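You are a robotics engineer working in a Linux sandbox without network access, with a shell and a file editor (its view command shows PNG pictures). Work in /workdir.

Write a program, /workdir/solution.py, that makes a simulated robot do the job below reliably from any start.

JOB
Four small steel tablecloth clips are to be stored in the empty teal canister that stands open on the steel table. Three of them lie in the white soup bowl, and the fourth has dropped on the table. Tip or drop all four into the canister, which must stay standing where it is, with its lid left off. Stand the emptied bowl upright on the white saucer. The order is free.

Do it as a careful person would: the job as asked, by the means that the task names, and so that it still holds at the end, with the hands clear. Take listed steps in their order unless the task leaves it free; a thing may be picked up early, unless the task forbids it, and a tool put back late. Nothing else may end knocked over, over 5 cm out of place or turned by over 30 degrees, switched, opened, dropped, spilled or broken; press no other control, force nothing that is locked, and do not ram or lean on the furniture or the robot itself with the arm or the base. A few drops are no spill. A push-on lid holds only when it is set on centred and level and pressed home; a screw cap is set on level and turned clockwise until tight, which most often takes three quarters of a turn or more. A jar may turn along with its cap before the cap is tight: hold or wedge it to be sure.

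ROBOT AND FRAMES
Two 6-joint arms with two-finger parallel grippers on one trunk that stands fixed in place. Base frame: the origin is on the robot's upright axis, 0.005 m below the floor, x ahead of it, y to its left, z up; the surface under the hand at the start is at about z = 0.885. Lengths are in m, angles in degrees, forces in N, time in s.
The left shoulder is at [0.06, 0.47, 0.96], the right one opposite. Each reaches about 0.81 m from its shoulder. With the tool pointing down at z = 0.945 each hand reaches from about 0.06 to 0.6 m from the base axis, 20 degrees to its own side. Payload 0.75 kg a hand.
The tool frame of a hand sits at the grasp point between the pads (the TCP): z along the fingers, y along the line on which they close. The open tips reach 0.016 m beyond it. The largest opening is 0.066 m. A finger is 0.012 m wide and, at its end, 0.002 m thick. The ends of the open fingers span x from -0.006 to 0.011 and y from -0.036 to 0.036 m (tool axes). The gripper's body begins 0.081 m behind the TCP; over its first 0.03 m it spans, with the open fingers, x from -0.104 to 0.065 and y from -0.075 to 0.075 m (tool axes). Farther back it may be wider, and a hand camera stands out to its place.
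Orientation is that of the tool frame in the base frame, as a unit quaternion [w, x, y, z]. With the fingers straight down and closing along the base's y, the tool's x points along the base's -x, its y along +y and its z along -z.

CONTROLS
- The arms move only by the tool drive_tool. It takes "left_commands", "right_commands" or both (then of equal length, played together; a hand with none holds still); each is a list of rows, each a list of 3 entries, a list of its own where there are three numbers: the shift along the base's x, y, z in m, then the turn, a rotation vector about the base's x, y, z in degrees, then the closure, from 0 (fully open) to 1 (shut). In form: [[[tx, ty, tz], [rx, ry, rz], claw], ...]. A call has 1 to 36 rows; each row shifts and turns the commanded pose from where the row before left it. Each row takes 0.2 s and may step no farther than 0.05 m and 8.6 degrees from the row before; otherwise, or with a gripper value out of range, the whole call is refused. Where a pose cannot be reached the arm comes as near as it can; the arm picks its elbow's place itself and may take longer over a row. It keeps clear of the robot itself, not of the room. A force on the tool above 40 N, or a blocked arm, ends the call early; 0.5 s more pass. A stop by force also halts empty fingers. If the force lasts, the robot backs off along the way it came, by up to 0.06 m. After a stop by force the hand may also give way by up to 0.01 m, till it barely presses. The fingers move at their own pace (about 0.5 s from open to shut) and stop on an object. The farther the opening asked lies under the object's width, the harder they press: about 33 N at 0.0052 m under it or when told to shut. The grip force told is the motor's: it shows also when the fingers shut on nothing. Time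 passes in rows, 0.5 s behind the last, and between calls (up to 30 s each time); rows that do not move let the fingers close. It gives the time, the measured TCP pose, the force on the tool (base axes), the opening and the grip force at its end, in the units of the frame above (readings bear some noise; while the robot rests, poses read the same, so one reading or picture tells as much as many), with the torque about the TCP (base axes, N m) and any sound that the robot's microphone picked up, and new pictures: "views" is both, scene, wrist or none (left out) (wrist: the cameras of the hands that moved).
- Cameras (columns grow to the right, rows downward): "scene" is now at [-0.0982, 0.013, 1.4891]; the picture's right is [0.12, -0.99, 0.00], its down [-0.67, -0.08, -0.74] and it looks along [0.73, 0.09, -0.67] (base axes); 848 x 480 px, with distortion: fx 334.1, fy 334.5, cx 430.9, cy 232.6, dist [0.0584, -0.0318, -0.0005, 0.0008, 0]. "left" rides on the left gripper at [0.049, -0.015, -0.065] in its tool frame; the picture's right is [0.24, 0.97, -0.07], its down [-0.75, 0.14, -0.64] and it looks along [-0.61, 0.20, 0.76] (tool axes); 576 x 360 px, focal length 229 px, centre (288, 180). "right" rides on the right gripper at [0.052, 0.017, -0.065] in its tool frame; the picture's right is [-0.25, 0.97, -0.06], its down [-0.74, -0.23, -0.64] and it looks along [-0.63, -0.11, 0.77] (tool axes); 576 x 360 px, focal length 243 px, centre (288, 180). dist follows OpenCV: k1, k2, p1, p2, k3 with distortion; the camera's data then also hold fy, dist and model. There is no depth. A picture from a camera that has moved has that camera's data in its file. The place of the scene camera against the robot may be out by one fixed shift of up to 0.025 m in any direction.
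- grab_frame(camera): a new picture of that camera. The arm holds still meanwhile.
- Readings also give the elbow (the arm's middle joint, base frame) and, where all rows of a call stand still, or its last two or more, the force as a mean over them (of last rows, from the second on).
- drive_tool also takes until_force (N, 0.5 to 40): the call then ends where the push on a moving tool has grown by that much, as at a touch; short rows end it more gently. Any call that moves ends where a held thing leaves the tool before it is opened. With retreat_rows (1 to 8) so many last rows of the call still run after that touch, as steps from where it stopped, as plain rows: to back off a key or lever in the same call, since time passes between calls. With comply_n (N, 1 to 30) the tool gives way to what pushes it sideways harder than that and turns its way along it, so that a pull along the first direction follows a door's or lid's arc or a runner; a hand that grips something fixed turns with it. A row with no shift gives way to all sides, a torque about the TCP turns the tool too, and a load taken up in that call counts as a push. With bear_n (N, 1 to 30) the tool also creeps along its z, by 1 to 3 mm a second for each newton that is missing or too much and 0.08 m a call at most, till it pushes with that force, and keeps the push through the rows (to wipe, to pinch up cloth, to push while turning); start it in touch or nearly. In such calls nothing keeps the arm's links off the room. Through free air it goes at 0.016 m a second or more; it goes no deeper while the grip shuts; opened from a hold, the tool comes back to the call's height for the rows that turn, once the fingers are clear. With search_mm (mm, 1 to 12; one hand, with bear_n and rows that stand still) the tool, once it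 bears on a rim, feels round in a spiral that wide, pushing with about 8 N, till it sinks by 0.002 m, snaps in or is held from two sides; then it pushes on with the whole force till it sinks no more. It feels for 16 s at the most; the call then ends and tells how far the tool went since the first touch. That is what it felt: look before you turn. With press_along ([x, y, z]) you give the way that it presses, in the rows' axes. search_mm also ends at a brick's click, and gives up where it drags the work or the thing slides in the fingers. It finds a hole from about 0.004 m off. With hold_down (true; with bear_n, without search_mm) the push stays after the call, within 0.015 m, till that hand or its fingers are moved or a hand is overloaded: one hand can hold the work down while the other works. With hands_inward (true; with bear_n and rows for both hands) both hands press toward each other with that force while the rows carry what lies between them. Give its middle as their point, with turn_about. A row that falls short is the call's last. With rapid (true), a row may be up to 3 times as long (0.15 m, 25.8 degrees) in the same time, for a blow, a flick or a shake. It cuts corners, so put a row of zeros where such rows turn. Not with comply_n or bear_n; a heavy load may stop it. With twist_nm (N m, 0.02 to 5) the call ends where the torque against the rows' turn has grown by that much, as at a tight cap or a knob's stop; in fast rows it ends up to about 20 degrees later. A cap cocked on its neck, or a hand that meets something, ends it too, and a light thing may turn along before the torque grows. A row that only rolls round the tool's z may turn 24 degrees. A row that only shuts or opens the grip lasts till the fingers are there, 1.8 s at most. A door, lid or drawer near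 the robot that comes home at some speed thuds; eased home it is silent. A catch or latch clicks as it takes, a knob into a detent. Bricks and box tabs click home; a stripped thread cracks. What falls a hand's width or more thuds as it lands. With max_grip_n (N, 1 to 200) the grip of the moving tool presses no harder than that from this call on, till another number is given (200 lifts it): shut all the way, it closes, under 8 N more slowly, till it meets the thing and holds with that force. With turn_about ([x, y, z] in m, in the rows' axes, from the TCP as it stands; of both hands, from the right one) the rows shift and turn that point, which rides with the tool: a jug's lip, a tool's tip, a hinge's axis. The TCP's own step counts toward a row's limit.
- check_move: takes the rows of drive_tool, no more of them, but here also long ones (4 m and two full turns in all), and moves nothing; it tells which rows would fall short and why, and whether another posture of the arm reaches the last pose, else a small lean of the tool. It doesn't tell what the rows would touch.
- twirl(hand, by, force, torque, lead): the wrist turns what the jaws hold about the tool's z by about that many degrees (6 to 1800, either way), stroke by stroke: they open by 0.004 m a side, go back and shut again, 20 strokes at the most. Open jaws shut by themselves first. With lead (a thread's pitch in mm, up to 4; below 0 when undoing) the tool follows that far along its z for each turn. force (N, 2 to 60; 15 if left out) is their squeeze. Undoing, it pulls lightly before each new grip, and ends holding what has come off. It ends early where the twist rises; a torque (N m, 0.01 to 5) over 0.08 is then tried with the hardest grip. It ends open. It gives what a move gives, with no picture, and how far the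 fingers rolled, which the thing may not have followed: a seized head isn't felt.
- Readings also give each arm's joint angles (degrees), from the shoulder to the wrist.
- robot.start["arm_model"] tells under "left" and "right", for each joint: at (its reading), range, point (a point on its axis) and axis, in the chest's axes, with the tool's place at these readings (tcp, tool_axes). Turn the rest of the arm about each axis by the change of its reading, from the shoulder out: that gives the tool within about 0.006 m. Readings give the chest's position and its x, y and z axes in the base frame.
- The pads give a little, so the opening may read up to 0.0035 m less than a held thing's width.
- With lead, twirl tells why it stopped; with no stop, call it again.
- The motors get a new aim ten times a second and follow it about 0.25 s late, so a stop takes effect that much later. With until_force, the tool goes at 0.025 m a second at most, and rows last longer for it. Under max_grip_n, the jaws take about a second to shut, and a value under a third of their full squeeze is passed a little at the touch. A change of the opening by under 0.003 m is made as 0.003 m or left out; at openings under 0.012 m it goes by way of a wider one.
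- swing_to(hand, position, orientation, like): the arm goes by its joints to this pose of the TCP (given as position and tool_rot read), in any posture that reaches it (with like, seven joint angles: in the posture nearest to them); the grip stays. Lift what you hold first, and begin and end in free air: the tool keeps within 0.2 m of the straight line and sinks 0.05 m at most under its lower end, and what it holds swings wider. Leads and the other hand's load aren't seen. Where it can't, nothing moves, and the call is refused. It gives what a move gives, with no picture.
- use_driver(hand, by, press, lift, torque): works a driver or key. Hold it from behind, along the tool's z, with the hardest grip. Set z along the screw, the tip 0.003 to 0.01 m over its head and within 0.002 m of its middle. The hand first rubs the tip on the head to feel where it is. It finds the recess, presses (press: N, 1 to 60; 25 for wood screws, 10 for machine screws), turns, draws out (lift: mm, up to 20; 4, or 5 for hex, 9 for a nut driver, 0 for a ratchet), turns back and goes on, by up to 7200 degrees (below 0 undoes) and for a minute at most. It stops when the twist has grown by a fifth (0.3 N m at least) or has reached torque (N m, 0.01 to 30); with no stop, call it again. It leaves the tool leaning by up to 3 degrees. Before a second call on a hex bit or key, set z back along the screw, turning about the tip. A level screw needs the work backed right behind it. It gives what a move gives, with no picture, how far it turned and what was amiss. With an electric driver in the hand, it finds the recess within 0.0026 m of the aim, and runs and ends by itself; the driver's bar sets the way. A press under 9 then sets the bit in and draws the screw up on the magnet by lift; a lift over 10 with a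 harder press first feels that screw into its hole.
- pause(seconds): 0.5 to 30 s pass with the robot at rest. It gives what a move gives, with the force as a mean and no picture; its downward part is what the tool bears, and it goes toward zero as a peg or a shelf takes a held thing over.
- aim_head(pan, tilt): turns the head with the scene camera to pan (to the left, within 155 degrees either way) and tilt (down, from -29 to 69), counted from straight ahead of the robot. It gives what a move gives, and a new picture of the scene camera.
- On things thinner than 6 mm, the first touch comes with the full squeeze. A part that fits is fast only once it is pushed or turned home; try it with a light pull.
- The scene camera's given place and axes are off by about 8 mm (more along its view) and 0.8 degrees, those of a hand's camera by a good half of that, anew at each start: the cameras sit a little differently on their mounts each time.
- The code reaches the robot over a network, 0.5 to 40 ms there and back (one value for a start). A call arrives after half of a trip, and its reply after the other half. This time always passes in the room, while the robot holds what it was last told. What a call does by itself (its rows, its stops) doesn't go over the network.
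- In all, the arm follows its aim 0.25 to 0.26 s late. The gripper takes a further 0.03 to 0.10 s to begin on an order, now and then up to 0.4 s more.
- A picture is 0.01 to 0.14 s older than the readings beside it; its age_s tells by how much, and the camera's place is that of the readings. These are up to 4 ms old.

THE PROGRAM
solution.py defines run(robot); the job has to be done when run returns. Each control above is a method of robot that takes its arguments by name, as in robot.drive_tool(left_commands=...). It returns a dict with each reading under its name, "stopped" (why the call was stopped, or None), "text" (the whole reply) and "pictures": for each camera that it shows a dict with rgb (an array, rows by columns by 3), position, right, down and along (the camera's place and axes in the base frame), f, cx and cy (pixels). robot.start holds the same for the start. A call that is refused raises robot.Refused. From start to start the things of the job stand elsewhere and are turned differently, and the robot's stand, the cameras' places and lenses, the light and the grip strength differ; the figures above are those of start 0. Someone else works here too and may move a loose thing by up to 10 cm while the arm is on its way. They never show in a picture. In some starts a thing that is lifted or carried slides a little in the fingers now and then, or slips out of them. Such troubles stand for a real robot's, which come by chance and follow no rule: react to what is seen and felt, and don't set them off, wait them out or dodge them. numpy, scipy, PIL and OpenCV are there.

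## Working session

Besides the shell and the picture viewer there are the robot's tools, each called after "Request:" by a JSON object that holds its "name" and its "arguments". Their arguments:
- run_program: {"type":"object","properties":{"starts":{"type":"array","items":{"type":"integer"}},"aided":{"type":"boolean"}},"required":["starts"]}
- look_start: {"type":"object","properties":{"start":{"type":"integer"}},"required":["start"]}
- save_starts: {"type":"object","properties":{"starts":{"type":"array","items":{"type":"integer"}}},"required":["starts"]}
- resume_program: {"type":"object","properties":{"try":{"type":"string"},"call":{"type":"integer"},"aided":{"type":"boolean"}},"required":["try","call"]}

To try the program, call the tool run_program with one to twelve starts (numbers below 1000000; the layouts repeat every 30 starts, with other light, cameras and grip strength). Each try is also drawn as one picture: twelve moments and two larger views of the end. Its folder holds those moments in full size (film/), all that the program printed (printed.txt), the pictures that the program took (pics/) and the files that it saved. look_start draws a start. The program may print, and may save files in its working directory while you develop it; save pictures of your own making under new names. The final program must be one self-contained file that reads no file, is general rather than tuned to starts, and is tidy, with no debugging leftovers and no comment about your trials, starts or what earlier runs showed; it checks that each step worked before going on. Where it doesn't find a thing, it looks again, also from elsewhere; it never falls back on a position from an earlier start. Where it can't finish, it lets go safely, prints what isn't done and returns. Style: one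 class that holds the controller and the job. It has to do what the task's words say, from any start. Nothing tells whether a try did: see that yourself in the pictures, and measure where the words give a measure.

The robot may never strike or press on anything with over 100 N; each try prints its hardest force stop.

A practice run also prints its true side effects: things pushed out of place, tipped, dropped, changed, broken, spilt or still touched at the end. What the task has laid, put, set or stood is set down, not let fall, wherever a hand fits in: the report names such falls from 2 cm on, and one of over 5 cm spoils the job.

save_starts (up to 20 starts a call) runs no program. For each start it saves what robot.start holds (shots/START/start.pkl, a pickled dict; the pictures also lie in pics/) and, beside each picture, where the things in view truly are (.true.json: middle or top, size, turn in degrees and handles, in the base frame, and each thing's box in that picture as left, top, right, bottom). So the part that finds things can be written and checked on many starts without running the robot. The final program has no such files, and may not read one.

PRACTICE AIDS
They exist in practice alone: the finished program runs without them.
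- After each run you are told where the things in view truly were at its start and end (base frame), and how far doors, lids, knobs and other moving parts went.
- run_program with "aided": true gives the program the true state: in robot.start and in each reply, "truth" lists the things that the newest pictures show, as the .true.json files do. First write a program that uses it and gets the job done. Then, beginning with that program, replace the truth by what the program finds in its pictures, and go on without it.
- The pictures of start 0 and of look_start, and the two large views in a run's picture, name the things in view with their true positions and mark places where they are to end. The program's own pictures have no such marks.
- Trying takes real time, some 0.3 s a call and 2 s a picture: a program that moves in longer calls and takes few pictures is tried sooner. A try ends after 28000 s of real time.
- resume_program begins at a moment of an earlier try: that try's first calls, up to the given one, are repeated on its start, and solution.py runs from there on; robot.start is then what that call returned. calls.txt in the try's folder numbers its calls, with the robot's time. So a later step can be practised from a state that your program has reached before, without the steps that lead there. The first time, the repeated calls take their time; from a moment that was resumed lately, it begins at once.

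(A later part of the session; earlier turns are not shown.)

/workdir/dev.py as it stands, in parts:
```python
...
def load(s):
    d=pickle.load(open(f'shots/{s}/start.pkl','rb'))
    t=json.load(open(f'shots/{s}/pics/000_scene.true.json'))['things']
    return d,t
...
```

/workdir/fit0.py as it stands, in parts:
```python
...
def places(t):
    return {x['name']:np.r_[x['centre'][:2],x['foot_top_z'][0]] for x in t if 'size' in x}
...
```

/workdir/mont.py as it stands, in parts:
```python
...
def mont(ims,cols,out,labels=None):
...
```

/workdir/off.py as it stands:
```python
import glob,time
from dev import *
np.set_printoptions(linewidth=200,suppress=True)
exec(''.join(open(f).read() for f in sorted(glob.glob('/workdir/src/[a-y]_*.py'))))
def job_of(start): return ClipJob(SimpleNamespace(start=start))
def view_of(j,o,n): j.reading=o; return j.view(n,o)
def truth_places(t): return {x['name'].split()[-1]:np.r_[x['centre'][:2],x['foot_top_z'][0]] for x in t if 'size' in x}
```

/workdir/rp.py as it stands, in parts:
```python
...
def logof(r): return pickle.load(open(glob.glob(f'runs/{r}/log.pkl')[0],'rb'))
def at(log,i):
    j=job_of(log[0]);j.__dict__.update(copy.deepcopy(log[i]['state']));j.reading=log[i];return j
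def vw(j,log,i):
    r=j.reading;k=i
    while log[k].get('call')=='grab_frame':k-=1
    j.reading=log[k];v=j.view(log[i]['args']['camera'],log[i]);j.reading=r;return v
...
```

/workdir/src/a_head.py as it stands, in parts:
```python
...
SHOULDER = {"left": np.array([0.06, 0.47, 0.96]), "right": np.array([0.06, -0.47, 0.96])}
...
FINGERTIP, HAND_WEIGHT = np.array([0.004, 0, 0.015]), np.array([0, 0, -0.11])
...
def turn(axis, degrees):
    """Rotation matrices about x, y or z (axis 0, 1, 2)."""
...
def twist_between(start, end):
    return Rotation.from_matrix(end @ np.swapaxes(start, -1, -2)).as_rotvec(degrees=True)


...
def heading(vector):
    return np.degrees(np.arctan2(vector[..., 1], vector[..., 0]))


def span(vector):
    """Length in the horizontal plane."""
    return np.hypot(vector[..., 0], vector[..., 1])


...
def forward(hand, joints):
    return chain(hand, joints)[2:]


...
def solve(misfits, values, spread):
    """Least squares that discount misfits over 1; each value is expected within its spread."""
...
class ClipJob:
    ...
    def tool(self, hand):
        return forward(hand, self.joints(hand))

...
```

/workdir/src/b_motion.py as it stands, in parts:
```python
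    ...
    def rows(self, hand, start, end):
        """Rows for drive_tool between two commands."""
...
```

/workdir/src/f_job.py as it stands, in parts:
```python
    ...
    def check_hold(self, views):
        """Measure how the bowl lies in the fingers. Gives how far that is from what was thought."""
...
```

View /workdir/v/a.png

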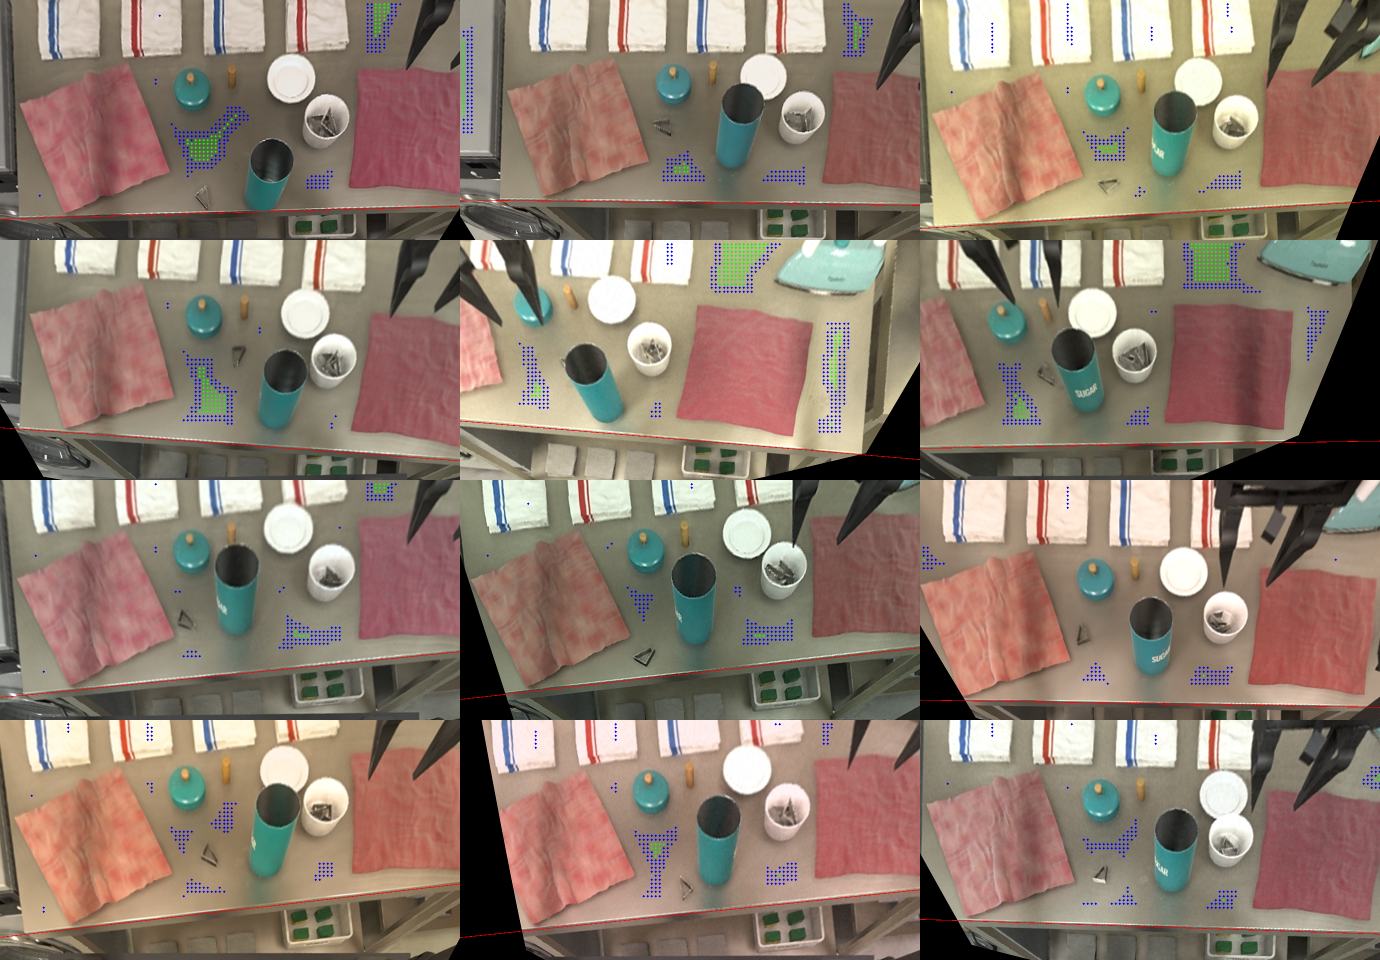

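```bash
cd /workdir && sed -i '/^import matplotlib/,$d' lag.py && cat >> rp.py <<'E'
def jac(h,q):
    t,a=forward(h,q+np.vstack([np.eye(6)*.01,np.zeros(6)]))
    return np.c_[(t[:6]-t[6]),np.radians(twist_between(np.repeat(a[6:],6,0),a[:6]))].T/np.radians(.01)
def scat(x,y,c=None,title='',n=230):
    im=np.full((n,n,3),255,np.uint8);x=np.array(x);y=np.array(y);X=(x-x.min())/np.ptp(x)*(n-30)+15;Y=n-15-(y-y.min())/np.ptp(y)*(n-45)
    for k,(a,b) in enumerate(zip(X,Y)): cv2.circle(im,(int(a),int(b)),2,[(255,0,0),(0,0,255),(0,160,0),(0,0,0)][int(c[k])] if c is not None else (255,0,0),-1)
    cv2.putText(im,f'{title}',(2,10),0,.38,(0,0,0));cv2.putText(im,f'x {x.min():.2f}..{x.max():.2f} y {y.min():.2f}..{y.max():.2f}',(2,22),0,.38,(0,0,0));cv2.rectangle(im,(0,0),(n-1,n-1),(128,)*3);return im
E
cat > lag2.py <<'E'
from rp import *
D=pickle.load(open('lag.pkl','rb'));ims=[]
for k,(r,h) in enumerate((('007_start47','left'),('006_start1','left'),('006_start1','right'))):
    d=[x for x in D if x['run']==r and x['h']==h and not x['stop']]
    lag=np.array([x['path'][-1]-x['q'] for x in d]);tau=np.array([x['tau'] for x in d]);lev=np.array([-jac(h,x['q'])[2] for x in d]);col=[x['load'] is not None for x in d]
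    ims+=[scat(lag[:,m],tau[:,m],col,f'tau vs lag {m}') for m in(1,2,4)]+[scat(lev[:,m],lag[:,m],col,f'lag vs lever {m}') for m in(1,2,4)]
mont(ims,6,'v/a.png')
E
python3 lag2.py
```

```text
(no output)
```

View /workdir/v/a.png

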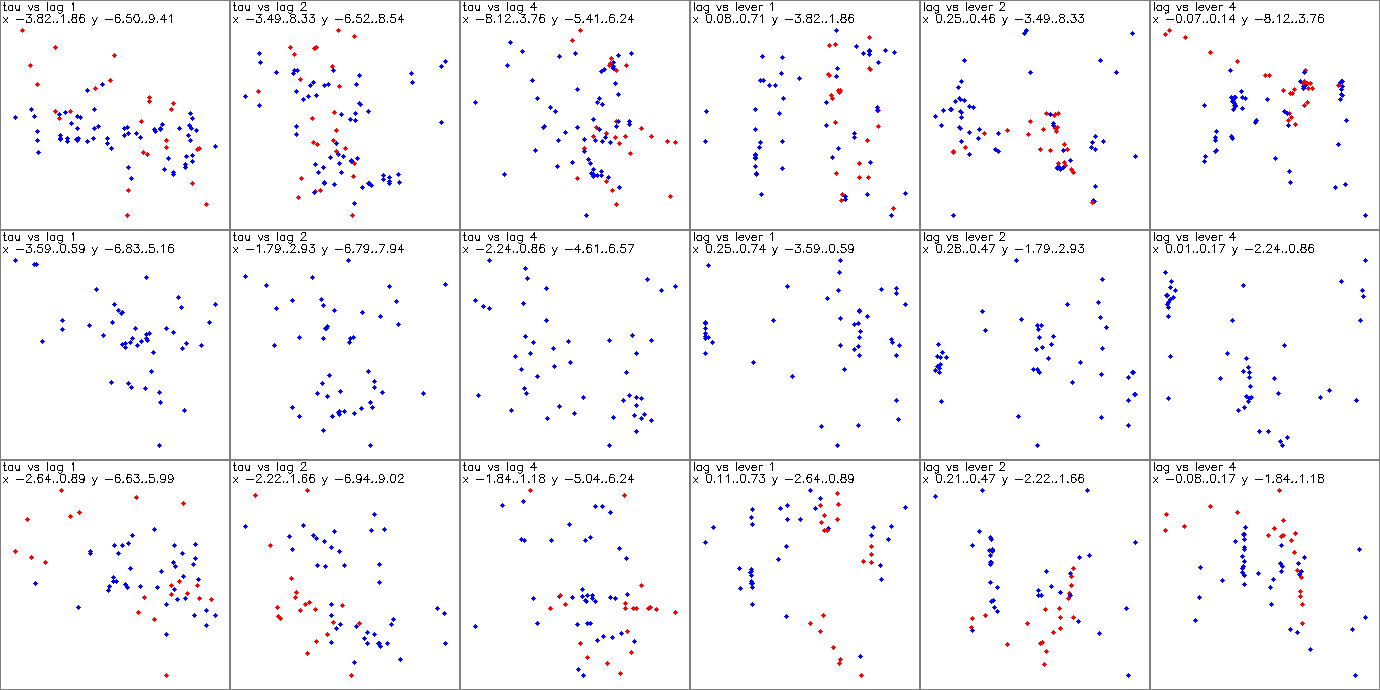

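```bash
cd /workdir && python3 - <<'E'
from rp import *
D=pickle.load(open('lag.pkl','rb'))
log=logof('006_start1');print(log[72]['text'][:1200])
for x in [x for x in D if x['run']=='006_start1' and x['h']=='right'][:52]:
    p=x['path'];mv=p[-1]-p[max(0,len(p)-5)]
    print(x['i'],x['stack'][-3][:6],'lag',(p[-1]-x['q']).round(1),'mv',mv[:3].round(1),'W',x['W'].round(1))
E
```

```text
t: 146.2
left_position: [0.4033, 0.2364, 1.2997]
left_tool_rot: [0.349, 0.876, 0.267, 0.2]
left_ft_force: [-5.3, 2.2, -4.4]
left_wrist_torque: [0.2, 0.24, 0.0]
left_finger_gap: 0.066
left_grasp_force: 0.2
left_joint angles: [29.3, -6.8, 0.0, 62.3, 10.4, 78.1, -114.5]
left_elbow: [0.0811, 0.458, 1.2649]
right_position: [0.6324, -0.2144, 0.9782]
right_tool_rot: [0.229, -0.626, 0.742, -0.074]
right_ft_force: [-26.1, -11.7, -9.0]
right_wrist_torque: [0.03, 0.4, -0.01]
right_finger_gap: 0.006
right_grasp_force: 32.8
right_joint angles: [24.4, 38.6, 0.0, 51.9, -1.1, 61.8, -55.7]
right_elbow: [0.2729, -0.374, 1.1571]
right joints allow a turn about the tool's z of: [230.0, -120.0]
chest position: [0.0001, 0.0, 0.96]
chest axes: [[1.0, 0.0, -0.0001], [0.0, 1.0, 0.0], [0.0001, 0.0, 1.0]]
head pan, tilt: [0.0, 45.0]
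2 travel lag [ 0.7 -0.7  0.1 -0.7 -0.1  0.5] mv [-11.9  -1.8   3.6] W [ 9.7  0.3 12.1  0.1  0.2  0. ]
20 travel lag [ 1.8 -1.   1.7 -2.  -1.8  2. ] mv [ 2.7 -3.1  2.6] W [ 2.6  4.9 11.8 -0.2  0.3 -0.1]
22 travel lag [-0.1 -0.1  1.5 -0.9 -1.   0.7] mv [12.2  2.3  2.8] W [2.4 1.3 4.9 0.  0.2 0.4]
24 travel lag [ 0.1 -0.2  0.5 -0.1 -0.4  0.1] mv [-14.3  14.1 -16.3] W [-12.9 -10.3 -24.    0.2  -0.3  -0.1]
25 travel lag [ 0.7 -1.5  0.8 -0.6 -0.3  0.1] mv [0. 0. 0.] W [15.6 12.2 23.3 -0.2  0.3  0. ]
27 travel lag [-0.9 -0.4  0.6  4.  -0.9 -4.1] mv [ 1.  -6.  12.9] W [ 8.2  5.6  7.6 -0.2  0.3  0. ]
29 travel lag [-0.   0.2  1.6  1.5 -0.6 -0.9] mv [-10.3   1.1   1.6] W [ 2.5  1.3  5.3 -0.2  0.1 -0.3]
31 travel lag [-0.5  0.3 -0.5  0.3 -1.1 -0.2] mv [13.8  6.  -2.9] W [ -4.8 -12.9 -13.1   0.3  -0.    0.3]
33 travel lag [ 0.4  0.4  0.7 -0.4 -0.2  0.1] mv [-6.9  1.7  0.6] W [ 1.6  0.5  6.9 -0.1 -0.1 -0.1]
35 travel lag [ 0.9  0.2  0.6 -0.6 -0.4  0.5] mv [ 0.5 -0.1  0.1] W [ 2.7 -1.   9.7  0.1  0.4  0. ]
38 travel lag [-0.   0.2 -0.5  1.1 -0.7 -0.3] mv [ 3.   0.6 -4. ] W [-13.   -3.6  -4.4  -0.1   0.3   0. ]
41 travel lag [ 0.9 -1.3  0.4 -0.5 -0.2  0.5] mv [-3.9 -8.1 -1.1] W [ -1.7   1.2 -10.   -0.1  -0.4  -0.1]
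43 take_b lag [ 0.9 -1.3  0.4 -0.5 -0.2  0.5] mv [0. 0. 0.] W [ 2.5 -0.4 -3.6  0.   0.2  0. ]
44 travel lag [ 0.8  0.9 -0.4 -1.6 -0.1  1.4] mv [5.9 3.9 4.2] W [ 1.5  0.8  6.8 -0.1  0.4 -0.1]
47 glide lag [ 0.2  0.5 -0.1 -1.4 -0.1  1.5] mv [-0.9  2.7  0.5] W [ 2.3  1.5  6.4 -0.1  0.3 -0.1]
48 glide lag [ 0.1  0.7 -0.4 -0.9 -0.   0.8] mv [-0.8  2.5  0.1] W [ 1.5  2.   7.6 -0.2  0.3 -0.1]
49 take_b lag [ 0.2  0.7 -0.5 -0.7  0.3  0.6] mv [0. 0. 0.] W [ 0.2  0.5  4.7 -0.1 -0.  -0.1]
50 glide lag [ 0.5 -1.8 -1.7 -1.   0.7  0.8] mv [ 0.1 -1.1 -2. ] W [  1.3  -0.2 -13.4   0.3  -0.2   0.1]
51 glide lag [ 0.4 -1.7 -1.3 -1.   0.4  0.4] mv [ 0.7 -4.3 -0. ] W [ 6.   3.9 -9.4  0.3 -0.1  0.1]
52 travel lag [ 0.2  0.3 -2.  -1.1  0.4 -0.1] mv [ 4.3  3.3 -3.6] W [-10.7 -21.5 -16.2  -0.1   0.4  -0.1]
55 settle lag [ 0.3  0.6 -1.5 -1.1  0.6 -0.3] mv [0. 0. 0.] W [ 3.5  4.6  4.7 -0.1  0.4 -0.1]
56 pour lag [ 0.2 -2.3 -0.8 -0.5  0.2  0. ] mv [-4.5 -1.9  2.1] W [13.8 18.9  4.8 -0.2  0.2 -0.1]
57 settle lag [ 0.3 -2.4 -1.2 -0.6  0.5  0.4] mv [0. 0. 0.] W [ 8.  10.9 -4.1  0.2 -0.2 -0. ]
58 pour lag [ 0.1 -2.1 -1.   0.1  0.4 -0.3] mv [-5.4 -0.9  3.2] W [19.2 17.9  8.1 -0.4  0.2  0.1]
61 pour lag [ 0.2  0.1 -0.9  0.4  0.4  0.3] mv [-5.1  0.8  3.4] W [ 0.9  2.4  2.8 -0.1 -0.2 -0.2]
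62 pour lag [ 0.   0.4 -1.1  0.7  0.8  0.1] mv [-4.3  1.6  2.8] W [ 2.   2.4  3.  -0.1 -0.2 -0.3]
63 pour lag [ 0.1  0.6 -1.6  0.7  0.9  0.4] mv [-3.3  2.5  1.7] W [ 3.   2.7  2.6 -0.4 -0.2 -0.3]
64 pour lag [ 0.1  0.3 -1.   0.9  0.6  0.1] mv [-1.8  3.3  1.9] W [ 2.9  2.2  1.9 -0.5 -0.1 -0.3]
65 pour lag [ 0.1  0.1 -1.   0.6  0.8  0.1] mv [-0.3  3.7  1.8] W [ 4.2  1.6  2.7 -0.5 -0.  -0.2]
66 pour lag [ 0.  -1.5 -1.2  0.2  0.5  0.3] mv [0. 0. 0.] W [15.4  5.5 -3.7 -0.5  0.  -0.2]
67 pour lag [ 0.2  0.8 -1.6 -1.3  1.2  0.1] mv [7.8 3.3 2.3] W [3.3 2.5 3.4 0.4 0.1 0.2]
68 travel lag [ 0.5 -0.5  0.  -1.4 -0.7  0.9] mv [-2.9  2.8  1.1] W [ 4.4  3.6  5.3 -0.1  0.5  0. ]
71 travel lag [ 0.7 -2.6 -0.6 -1.3 -0.1  0.9] mv [0.7 0.2 2.1] W [19.9  8.6 -1.8  0.1 -0.2  0. ]
72 glide lag [ 0.3 -0.5 -1.  -1.2 -1.   0.7] mv [-0.3  4.  -3.4] W [-26.1 -11.7  -9.    0.    0.4  -0. ]
73 settle lag [ 0.2 -0.3 -0.3 -1.1 -0.6  0.5] mv [0. 0. 0.] W [ 0.1  1.4  2.4  0.1  0.2 -0. ]
74 glide lag [ 0.5 -0.2 -0.5 -1.4 -0.5  1.1] mv [-0.   0.3  1.4] W [ 3.5  2.2  5.2 -0.3  0.4 -0.1]
75 glide lag [ 0.7  0.  -0.1 -1.3 -0.2  1.5] mv [0.3 0.2 0.7] W [14.8  4.  11.  -0.1  0.6 -0. ]
76 set_do lag [ 0.7  0.  -0.5 -1.3 -0.1  1.5] mv [0. 0. 0.] W [ 9.   3.2  6.4 -0.3  0.3  0. ]
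77 set_do lag [ 0.7  0.  -0.5 -1.3 -0.1  1.5] mv [0. 0. 0.] W [-1.5 -0.9  2.6 -0.  -0.3  0. ]
78 glide lag [ 0.4 -2.3 -0.1 -1.2 -0.2  0.9] mv [-0.1 -3.   0.8] W [22.8 11.7  1.8  0.2 -0.3  0. ]
80 travel lag [ 0.3 -0.9  0.2 -0.5  0.6  0.7] mv [-3.4 -7.3  3. ] W [12.1  1.5 11.   0.1 -0.4  0.1]
81 park lag [ 0.3 -0.9  0.2 -0.5  0.4  0.5] mv [0. 0. 0.] W [ 9.9  1.6  8.1  0.1 -0.4  0.1]
83 travel lag [-0.4  0.2 -1.1  1.5 -0.  -0.9] mv [-0.8  4.8 -4.6] W [-25.3  -4.3  -5.7  -0.    0.3   0.2]
86 travel lag [ 0.7 -0.7  0.4 -0.8  0.2  0.3] mv [-1.8 -8.   1.4] W [11.1  0.4 11.7  0.1 -0.3  0. ]
92 travel lag [ 0.4 -0.6  0.3  0.4 -0.3 -0.1] mv [-3.4 -0.8  5.6] W [11.2 -4.5  6.9 -0.1  0.3  0.2]
94 travel lag [ 0.5  0.5 -0.9 -0.1  0.3 -0. ] mv [ 10.    6.  -10.2] W [-13.7  -4.9 -12.9   0.2  -0.3  -0. ]
96 travel lag [ 0.7 -0.9 -0.3 -0.8 -0.1  0.1] mv [-3.  -7.2 -1.7] W [ 0.1  1.  -9.9  0.1 -0.4  0. ]
131 travel lag [ 0.7  0.6 -1.3  0.4 -0.1 -0. ] mv [ 1.   4.8 -6.3] W [-15.9   2.1  -5.4  -0.1   0.2   0.3]
133 travel lag [ 0.   0.3 -0.4  1.  -0.2 -0.4] mv [ 4.2  2.9 -4.7] W [-14.3  -3.5 -10.5   0.2  -0.1  -0. ]
135 travel lag [ 1.1 -1.   0.4 -0.7  0.1  0.8] mv [-0.8 -2.8  1.6] W [10.8  0.5 11.1  0.1 -0.3  0.1]
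142 travel lag [ 0.1  0.2 -1.4  1.1  0.1 -0.3] mv [-1.   6.2 -3.4] W [-30.2   5.6  -2.1  -0.1   0.2   0.2]
144 travel lag [ 0.1 -0.8  0.2  0.  -1.1  0.3] mv [ 3.5  1.8 -0.4] W [-29.5  -9.8  -5.2   0.2  -0.2   0.2]
```

```bash
cd /workdir && cat > lag3.py <<'E'
from rp import *
D=pickle.load(open('lag.pkl','rb'))
def lever(h,q,pt):
    t,a=forward(h,q+np.vstack([np.eye(6),np.zeros(6)]));z=(t+a@pt)[:,2];return np.degrees(z[6]-z[:6])
keys=sorted({(x['run'],x['h']) for x in D});ims=[];ALL=[]
for key in keys:
    d=[x for x in D if (x['run'],x['h'])==key];n=next((k for k,x in enumerate(d) if x['stop']),len(d));d=d[:n]
    if n<30: continue
    h=key[1];rows=[];y=[];rec=[]
    for k in range(1,n):
        x=d[k]
        if 'set_down' in x['stack']: continue
        P=np.vstack([d[k-1]['path'][-1],x['path']]);s=np.zeros(6)
        for m in np.diff(P,axis=0): s=np.clip(s+m/np.array([.5,2,1.2,.5,.5,.5]),-1,1)
        ok=(abs(s)>.97)&(abs(x['q']-d[k-1]['q'])>1)
        g=lever(h,x['q'],HAND_WEIGHT);l=lever(h,x['q'],x['load']) if x['load'] is not None else 0*g
        Ji=np.linalg.inv(jac(h,x['q']));A=forward(h,x['q'])[1];Ji=np.c_[np.degrees(Ji[:,:3])/1000,Ji[:,3:]@A]
        lag=x['path'][-1]-x['q']
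        for m in np.flatnonzero(ok):
            r=np.zeros((6,4));r[m]=s[m],s[m]*abs(g[m]),g[m],l[m];rows.append(np.r_[r.ravel(),Ji[m]]);y.append(lag[m]);rec.append((m,s[m],g[m],l[m]))
    R=np.array(rows);y=np.array(y);rec=np.array(rec);w=np.linalg.solve(R.T@R+1e-3*np.eye(30),R.T@y);res=y-R@w
    print(key[0][4:],h[0],'off',w[24:].round(1),'j1',w[4:8].round(1),'j2',w[8:12].round(1),'rms',np.round([res[rec[:,0]==m].std() for m in range(6)],2))
    ALL.append(np.c_[rec,y-R[:,24:]@w[24:]])
A=np.vstack(ALL)
for B in(A,ALL[1]):
  for m in range(6):
    a=B[B[:,0]==m];ims.append(scat(a[:,2] if 0<m<5 else np.arange(len(a)),a[:,4],(a[:,1]>0)*2+(a[:,3]!=0),f'lag {m}'))
mont(ims,6,'v/a.png')
E
python3 lag3.py | head -20
```

```text
start1 l off [ 0.   0.1 -3.1 -0.   0.7 -0.2] j1 [ 0.3  1.6 -2.6  0. ] j2 [-0.3  2.  -1.3  0. ] rms [0.15 0.25 0.36 0.19 0.22 0.19]
start1 r off [ 1.4  1.4 -4.   0.4  0.7  0.1] j1 [ 0.1  2.  -2.9 -0.7] j2 [ 0.4  0.3 -1.3 -1.1] rms [0.18 0.25 0.33 0.19 0.22 0.26]
start10 l off [-0.1 -0.2 -2.8 -0.   0.7  0. ] j1 [ 0.   2.3 -2.4  0. ] j2 [-0.8  4.1 -1.9  0. ] rms [0.33 0.21 0.37 0.2  0.3  0.26]
start10 r off [ 1.4  2.3 -5.9  0.8  0.8 -0.2] j1 [-0.1  2.7 -2.7 -1.1] j2 [-1.   4.7 -1.6 -0.7] rms [0.27 0.3  0.55 0.2  0.32 0.36]
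start2 l off [ 0.8 -0.3 -2.6 -0.   0.8  0.2] j1 [ 0.3  1.7 -2.8  0. ] j2 [ 0.3  0.1 -1.2  0. ] rms [0.24 0.26 0.48 0.23 0.38 0.33]
start2 r off [ 2.6  1.5 -5.6  0.7  0.7 -0.1] j1 [ 0.3  1.5 -2.6 -1.1] j2 [ 0.3  0.7 -1.3 -0.7] rms [0.32 0.38 0.62 0.3  0.28 0.37]
start22 l off [ 1.2  0.2 -3.1  0.   0.8 -0. ] j1 [-0.1  2.5 -2.8  0. ] j2 [ 0.7 -1.  -0.9  0. ] rms [0.19 0.21 0.33 0.24 0.22 0.29]
start22 r off [ 3.1  2.4 -4.3  0.7  0.6  0.1] j1 [ 0.   2.5 -3.4 -0.9] j2 [-0.4  2.3 -0.6 -0. ] rms [0.17 0.27 0.35 0.22 0.22 0.28]
start29 l off [ 2.2 -2.7 -7.6 -0.9  0.7 -0. ] j1 [ 0.   2.6 -3.1  0. ] j2 [ 0.6 -0.8 -0.8  0. ] rms [0.13 0.14 0.19 0.13 0.17 0.2 ]
start29 r off [ 1.8  3.  -6.4  1.   0.5  0.1] j1 [ 0.2  2.1 -2.8 -0.9] j2 [ 0.1  1.1 -0.9 -0.6] rms [0.12 0.18 0.27 0.22 0.19 0.21]
start4 l off [ 0.5  0.7 -3.4 -0.   0.7  0.1] j1 [ 0.2  2.1 -3.1 -0.8] j2 [ 0.1  0.9 -1.1 -0.6] rms [0.17 0.24 0.26 0.18 0.23 0.24]
start33 l off [ 2.  -0.1 -3.5  0.1  0.7 -0.1] j1 [ 0.3  1.3 -2.9  0. ] j2 [ 1.6 -4.1 -0.9  0. ] rms [0.18 0.35 0.53 0.26 0.34 0.35]
start33 r off [ 2.2  2.4 -4.8  0.8  0.7  0. ] j1 [-0.   2.6 -3.2 -0.9] j2 [ 0.9 -1.4 -1.  -0.9] rms [0.19 0.24 0.33 0.2  0.27 0.21]
start36 r off [ 1.2  1.7 -2.9  0.2  0.5 -0. ] j1 [ 0.2  2.3 -2.8 -1.2] j2 [ 0.1  1.1 -1.  -0.5] rms [0.17 0.16 0.21 0.12 0.21 0.21]
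start37 l off [ 1.7  0.6 -3.  -0.1  0.7 -0.1] j1 [ 0.1  2.3 -2.6  0. ] j2 [ 0.4  0.3 -1.6  0. ] rms [0.15 0.1  0.18 0.17 0.17 0.22]
start37 r off [ 2.   0.7 -4.   0.4  0.7  0.1] j1 [-0.   2.7 -3.  -1.2] j2 [-0.3  2.1 -1.4 -0.2] rms [0.16 0.23 0.42 0.18 0.24 0.24]
start38 l off [ 0.4  0.4 -3.   0.   0.5  0.2] j1 [ 0.3  1.9 -2.7  0. ] j2 [ 0.   1.2 -1.2  0. ] rms [0.25 0.34 0.46 0.27 0.21 0.32]
start38 r off [ 2.6  3.2 -6.5  0.7  0.8 -0.2] j1 [-0.1  2.9 -3.5 -0.8] j2 [ 0.2  0.7 -0.6  0. ] rms [0.27 0.35 0.53 0.17 0.31 0.35]
start39 l off [ 2.  -2.  -5.  -0.8  0.7 -0.1] j1 [ 0.1  2.1 -2.5 -1.3] j2 [ 0.6 -0.4 -1.6  0.8] rms [0.23 0.27 0.44 0.21 0.32 0.31]
start41 l off [ 0.1 -0.2 -2.2  0.3  0.7  0.1] j1 [ 0.7  0.5 -2.8  0. ] j2 [ 1.2 -2.8 -1.5  0. ] rms [0.36 0.58 0.79 0.54 0.38 0.6 ]
```

View /workdir/v/a.png

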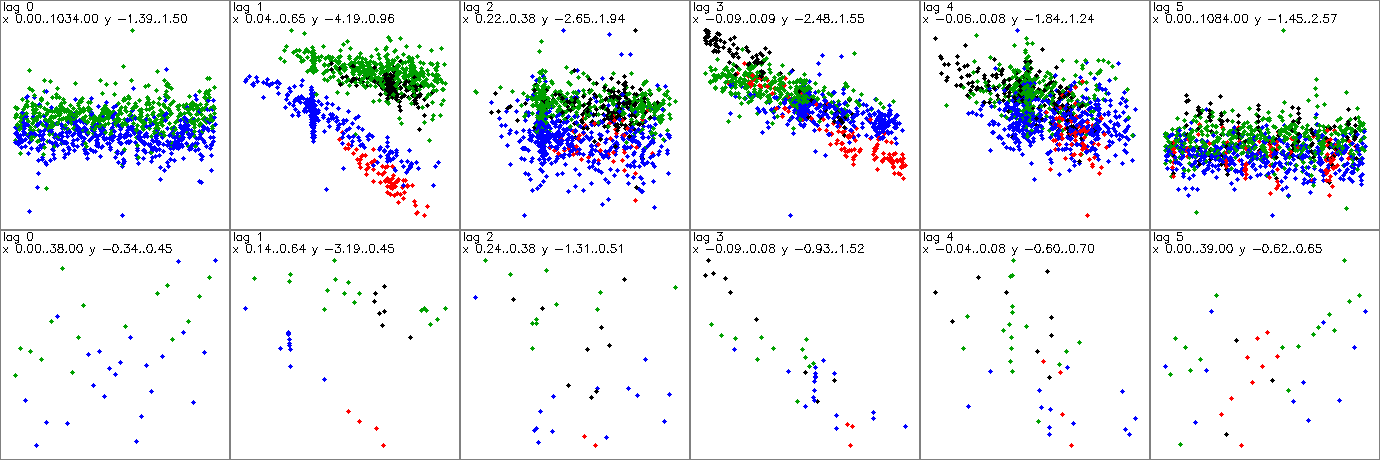

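```bash
cd /workdir && cat >> lag3.py <<'E'
print('POOL')
for m in range(6):
    _,s,g,l,y=A[A[:,0]==m].T;R=np.c_[s,s*abs(g),-g,-l,s*abs(l)];w=np.linalg.solve(R.T@R+1e-4*np.eye(5),R.T@y);print(m,w.round(2),(y-R@w).std().round(2))
d=[x for x in D if len(x['path'])>3];F=np.array([np.linalg.norm(x['W'][:3]) for x in d]);q=np.array([x['q'] for x in d])
mont([scat(q[:,2],F,[3 if x['stop'] else x['load'] is not None for x in d],'F vs elbow',450),scat([span(forward(x['h'],x['q'])[0]-SHOULDER[x['h']]) for x in d],F,[3 if x['stop'] else x['load'] is not None for x in d],'F vs reach',450)],2,'v/a.png')
for k,x in enumerate(D):
    if x['stop']: print(x['run'],x['i'],x['stack'][-5:-2],D[k-1]['q'].round(0),x['q'].round(0),x['W'][:3],forward(x['h'],x['q'])[0].round(3))
E
python3 lag3.py | sed -n '/POOL/,$p'; python3 - <<'E'
from rep import *
# true lip place at the 50 degree look against the planned one
for r in sorted(glob.glob('runs/00[67]_*/log.pkl')):
    r=r.split('/')[1];log=logof(r)
    fr=[i for i,e in enumerate(log) if e.get('call')=='grab_frame' and 'pour' in e['stack']]
    k=next(k for k in range(2,len(fr),2) if log[fr[k]-1]['stack'][-3]=='pour');i=fr[k+1]
    j=at(log,fr[k]-1);j.held=log[i]['state']['held'];views=[vw(j,log,m) for m in fr[k:k+2]]
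    T={x['name'].split()[-1]:x for m in fr[k:k+2] for x in log[m]['truth'] if 'size' in x}
    def rel():
        t,a=j.tool(j.held.hand);ax=a@j.held.axes;return t+a@j.held.foot+.029*ax[:,2]-j.places['canister'],ax[:,2]
    p0,z0=rel();B=turn(2,heading(z0));tr=np.array(T['bowl']['centre'])-np.r_[T['canister']['centre'][:2],T['canister']['foot_top_z'][0]]
    j.check_hold(views);p1,z1=rel()
    print(r[4:],j.held.hand[0],[v.name[0] for v in views],'true-model',((tr-p0)@B*1000).round(),T['bowl']['tilt'],np.degrees(np.arccos(z0[2])).round(),'after',((tr-p1)@B*1000).round(),np.degrees(np.arccos(z1[2])).round(),T['bowl']['size'],T['canister']['size'])
E
```

```text
POOL
0 [0.16 0.   0.   0.   0.  ] 0.23
1 [0.24 1.75 2.8  1.16 0.46] 0.32
2 [0.35 0.26 1.16 0.17 0.01] 0.46
3 [0.12 1.34 3.72 3.53 0.48] 0.24
4 [ 0.22  0.11  1.81  2.75 -0.72] 0.29
5 [ 0.19  0.    0.   12.33  0.22] 0.32
007_start41 135 ['close_ups', 'look_from', 'travel'] [ 35.  53.  34.  -5.  41. 103.] [ 34.  51.  36.  -2.  39. 104.] [-27.6 -19.7  -6.3] [ 0.668 -0.065  1.   ]
007_start43 142 ['close_ups', 'look_from', 'travel'] [-13.  54.  33. -48.  61. -90.] [-16.  51.  38. -39.  57. -96.] [ 2.6 -1.5  4.6] [0.687 0.181 0.983]
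007_start43 158 ['close_ups', 'look_from', 'travel'] [-16.  50.  33. -38.  67. -74.] [-19.  49.  35. -26.  64. -86.] [-11.6   3.2  -0.6] [0.664 0.177 0.994]
007_start43 185 ['close_ups', 'look_from', 'travel'] [-18.  48.  35. -32.  64. -53.] [-15.  48.  36. -36.  63. -74.] [15.6 -1.8  4.3] [0.675 0.194 1.019]
007_start47 52 ['see_to_bowl', 'take_bowl', 'glide'] [-52.  46.  50.   2.  48.  18.] [-52.  46.  51.   2.  48.  18.] [-6.1  5.6 -3.3] [ 0.478 -0.054  0.928]
007_start47 53 ['next_step', 'pour', 'travel'] [-52.  46.  51.   2.  48.  18.] [-52.  44.  53.   2.  50.  16.] [-15.6  18.7  -5.1] [ 0.471 -0.044  0.926]
007_start47 54 ['next_step', 'pour', 'travel'] [-52.  44.  53.   2.  50.  16.] [-55.  44.  52.   7.  56.  10.] [-0.4  0.   1.1] [ 0.443 -0.048  0.928]
start1 r ['s', 'l'] true-model [ 1. -3.  3.] 50 50.0 after [ 1. -3.  3.] 50.0 [0.124, 0.118, 0.058] [0.106, 0.106, 0.135]
start10 r ['s', 'l'] true-model [ 2.  0. -2.] 49 50.0 after [ 2. -2. -4.] 54.0 [0.124, 0.118, 0.058] [0.106, 0.106, 0.135]
start2 r ['s', 'l'] true-model [-2.  1.  0.] 50 50.0 after [0. 0. 1.] 49.0 [0.124, 0.118, 0.058] [0.106, 0.106, 0.135]
start22 r ['s', 'l'] true-model [ 0. -1. -2.] 49 50.0 after [ 0. -2. -4.] 56.0 [0.124, 0.118, 0.058] [0.106, 0.106, 0.135]
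start29 r ['s', 'l'] true-model [-2. -0. -0.] 49 49.0 after [-0. -1. -2.] 53.0 [0.124, 0.118, 0.058] [0.106, 0.106, 0.135]
start4 l ['s', 'r'] true-model [-0.  3.  1.] 48 50.0 after [-1.  0.  0.] 47.0 [0.124, 0.118, 0.058] [0.106, 0.106, 0.135]
start33 r ['s', 'l'] true-model [-0. -0.  0.] 49 49.0 after [-5.  8. -2.] 47.0 [0.124, 0.118, 0.058] [0.106, 0.106, 0.135]
start36 r ['s', 'l'] true-model [-1.  2.  1.] 48 50.0 after [-1.  2.  1.] 50.0 [0.124, 0.118, 0.058] [0.106, 0.106, 0.135]
start37 r ['s', 'l'] true-model [-2.  1. -0.] 50 49.0 after [-11.   9.  -5.] 47.0 [0.124, 0.118, 0.058] [0.106, 0.106, 0.135]
start38 r ['s', 'l'] true-model [-1. -3. -2.] 50 50.0 after [-1. -2. -0.] 47.0 [0.124, 0.118, 0.058] [0.106, 0.106, 0.135]
start39 l ['s', 'r'] true-model [1. 0. 1.] 47 50.0 after [ 1. -1. -1.] 50.0 [0.124, 0.118, 0.058] [0.106, 0.106, 0.135]
start41 r ['s', 'l'] true-model [-1.  0.  1.] 49 50.0 after [-0.  2. -0.] 51.0 [0.124, 0.118, 0.058] [0.106, 0.106, 0.135]
start42 l ['s', 'r'] true-model [-1.  1. -1.] 49 50.0 after [-1.  1. -1.] 50.0 [0.124, 0.118, 0.058] [0.106, 0.106, 0.135]
start43 r ['s', 'l'] true-model [ 1. -1. -1.] 48 50.0 after [-0.  1. -1.] 48.0 [0.124, 0.118, 0.058] [0.106, 0.106, 0.135]
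start44 r ['s', 'l'] true-model [-1. -1. -2.] 49 50.0 after [-1. -1. -2.] 50.0 [0.124, 0.118, 0.058] [0.106, 0.106, 0.135]
start45 r ['s', 'l'] true-model [-1.  1.  1.] 49 49.0 after [-1.  1. -1.] 52.0 [0.124, 0.118, 0.058] [0.106, 0.106, 0.135]
start46 l ['s', 'r'] true-model [-2. -0.  1.] 50 50.0 after [ 1. -1. -3.] 48.0 [0.124, 0.118, 0.058] [0.106, 0.106, 0.135]
start47 l ['s', 'r'] true-model [-3. -1. -2.] 51 50.0 after [-3. -1. -2.] 50.0 [0.124, 0.118, 0.058] [0.106, 0.106, 0.135]
```

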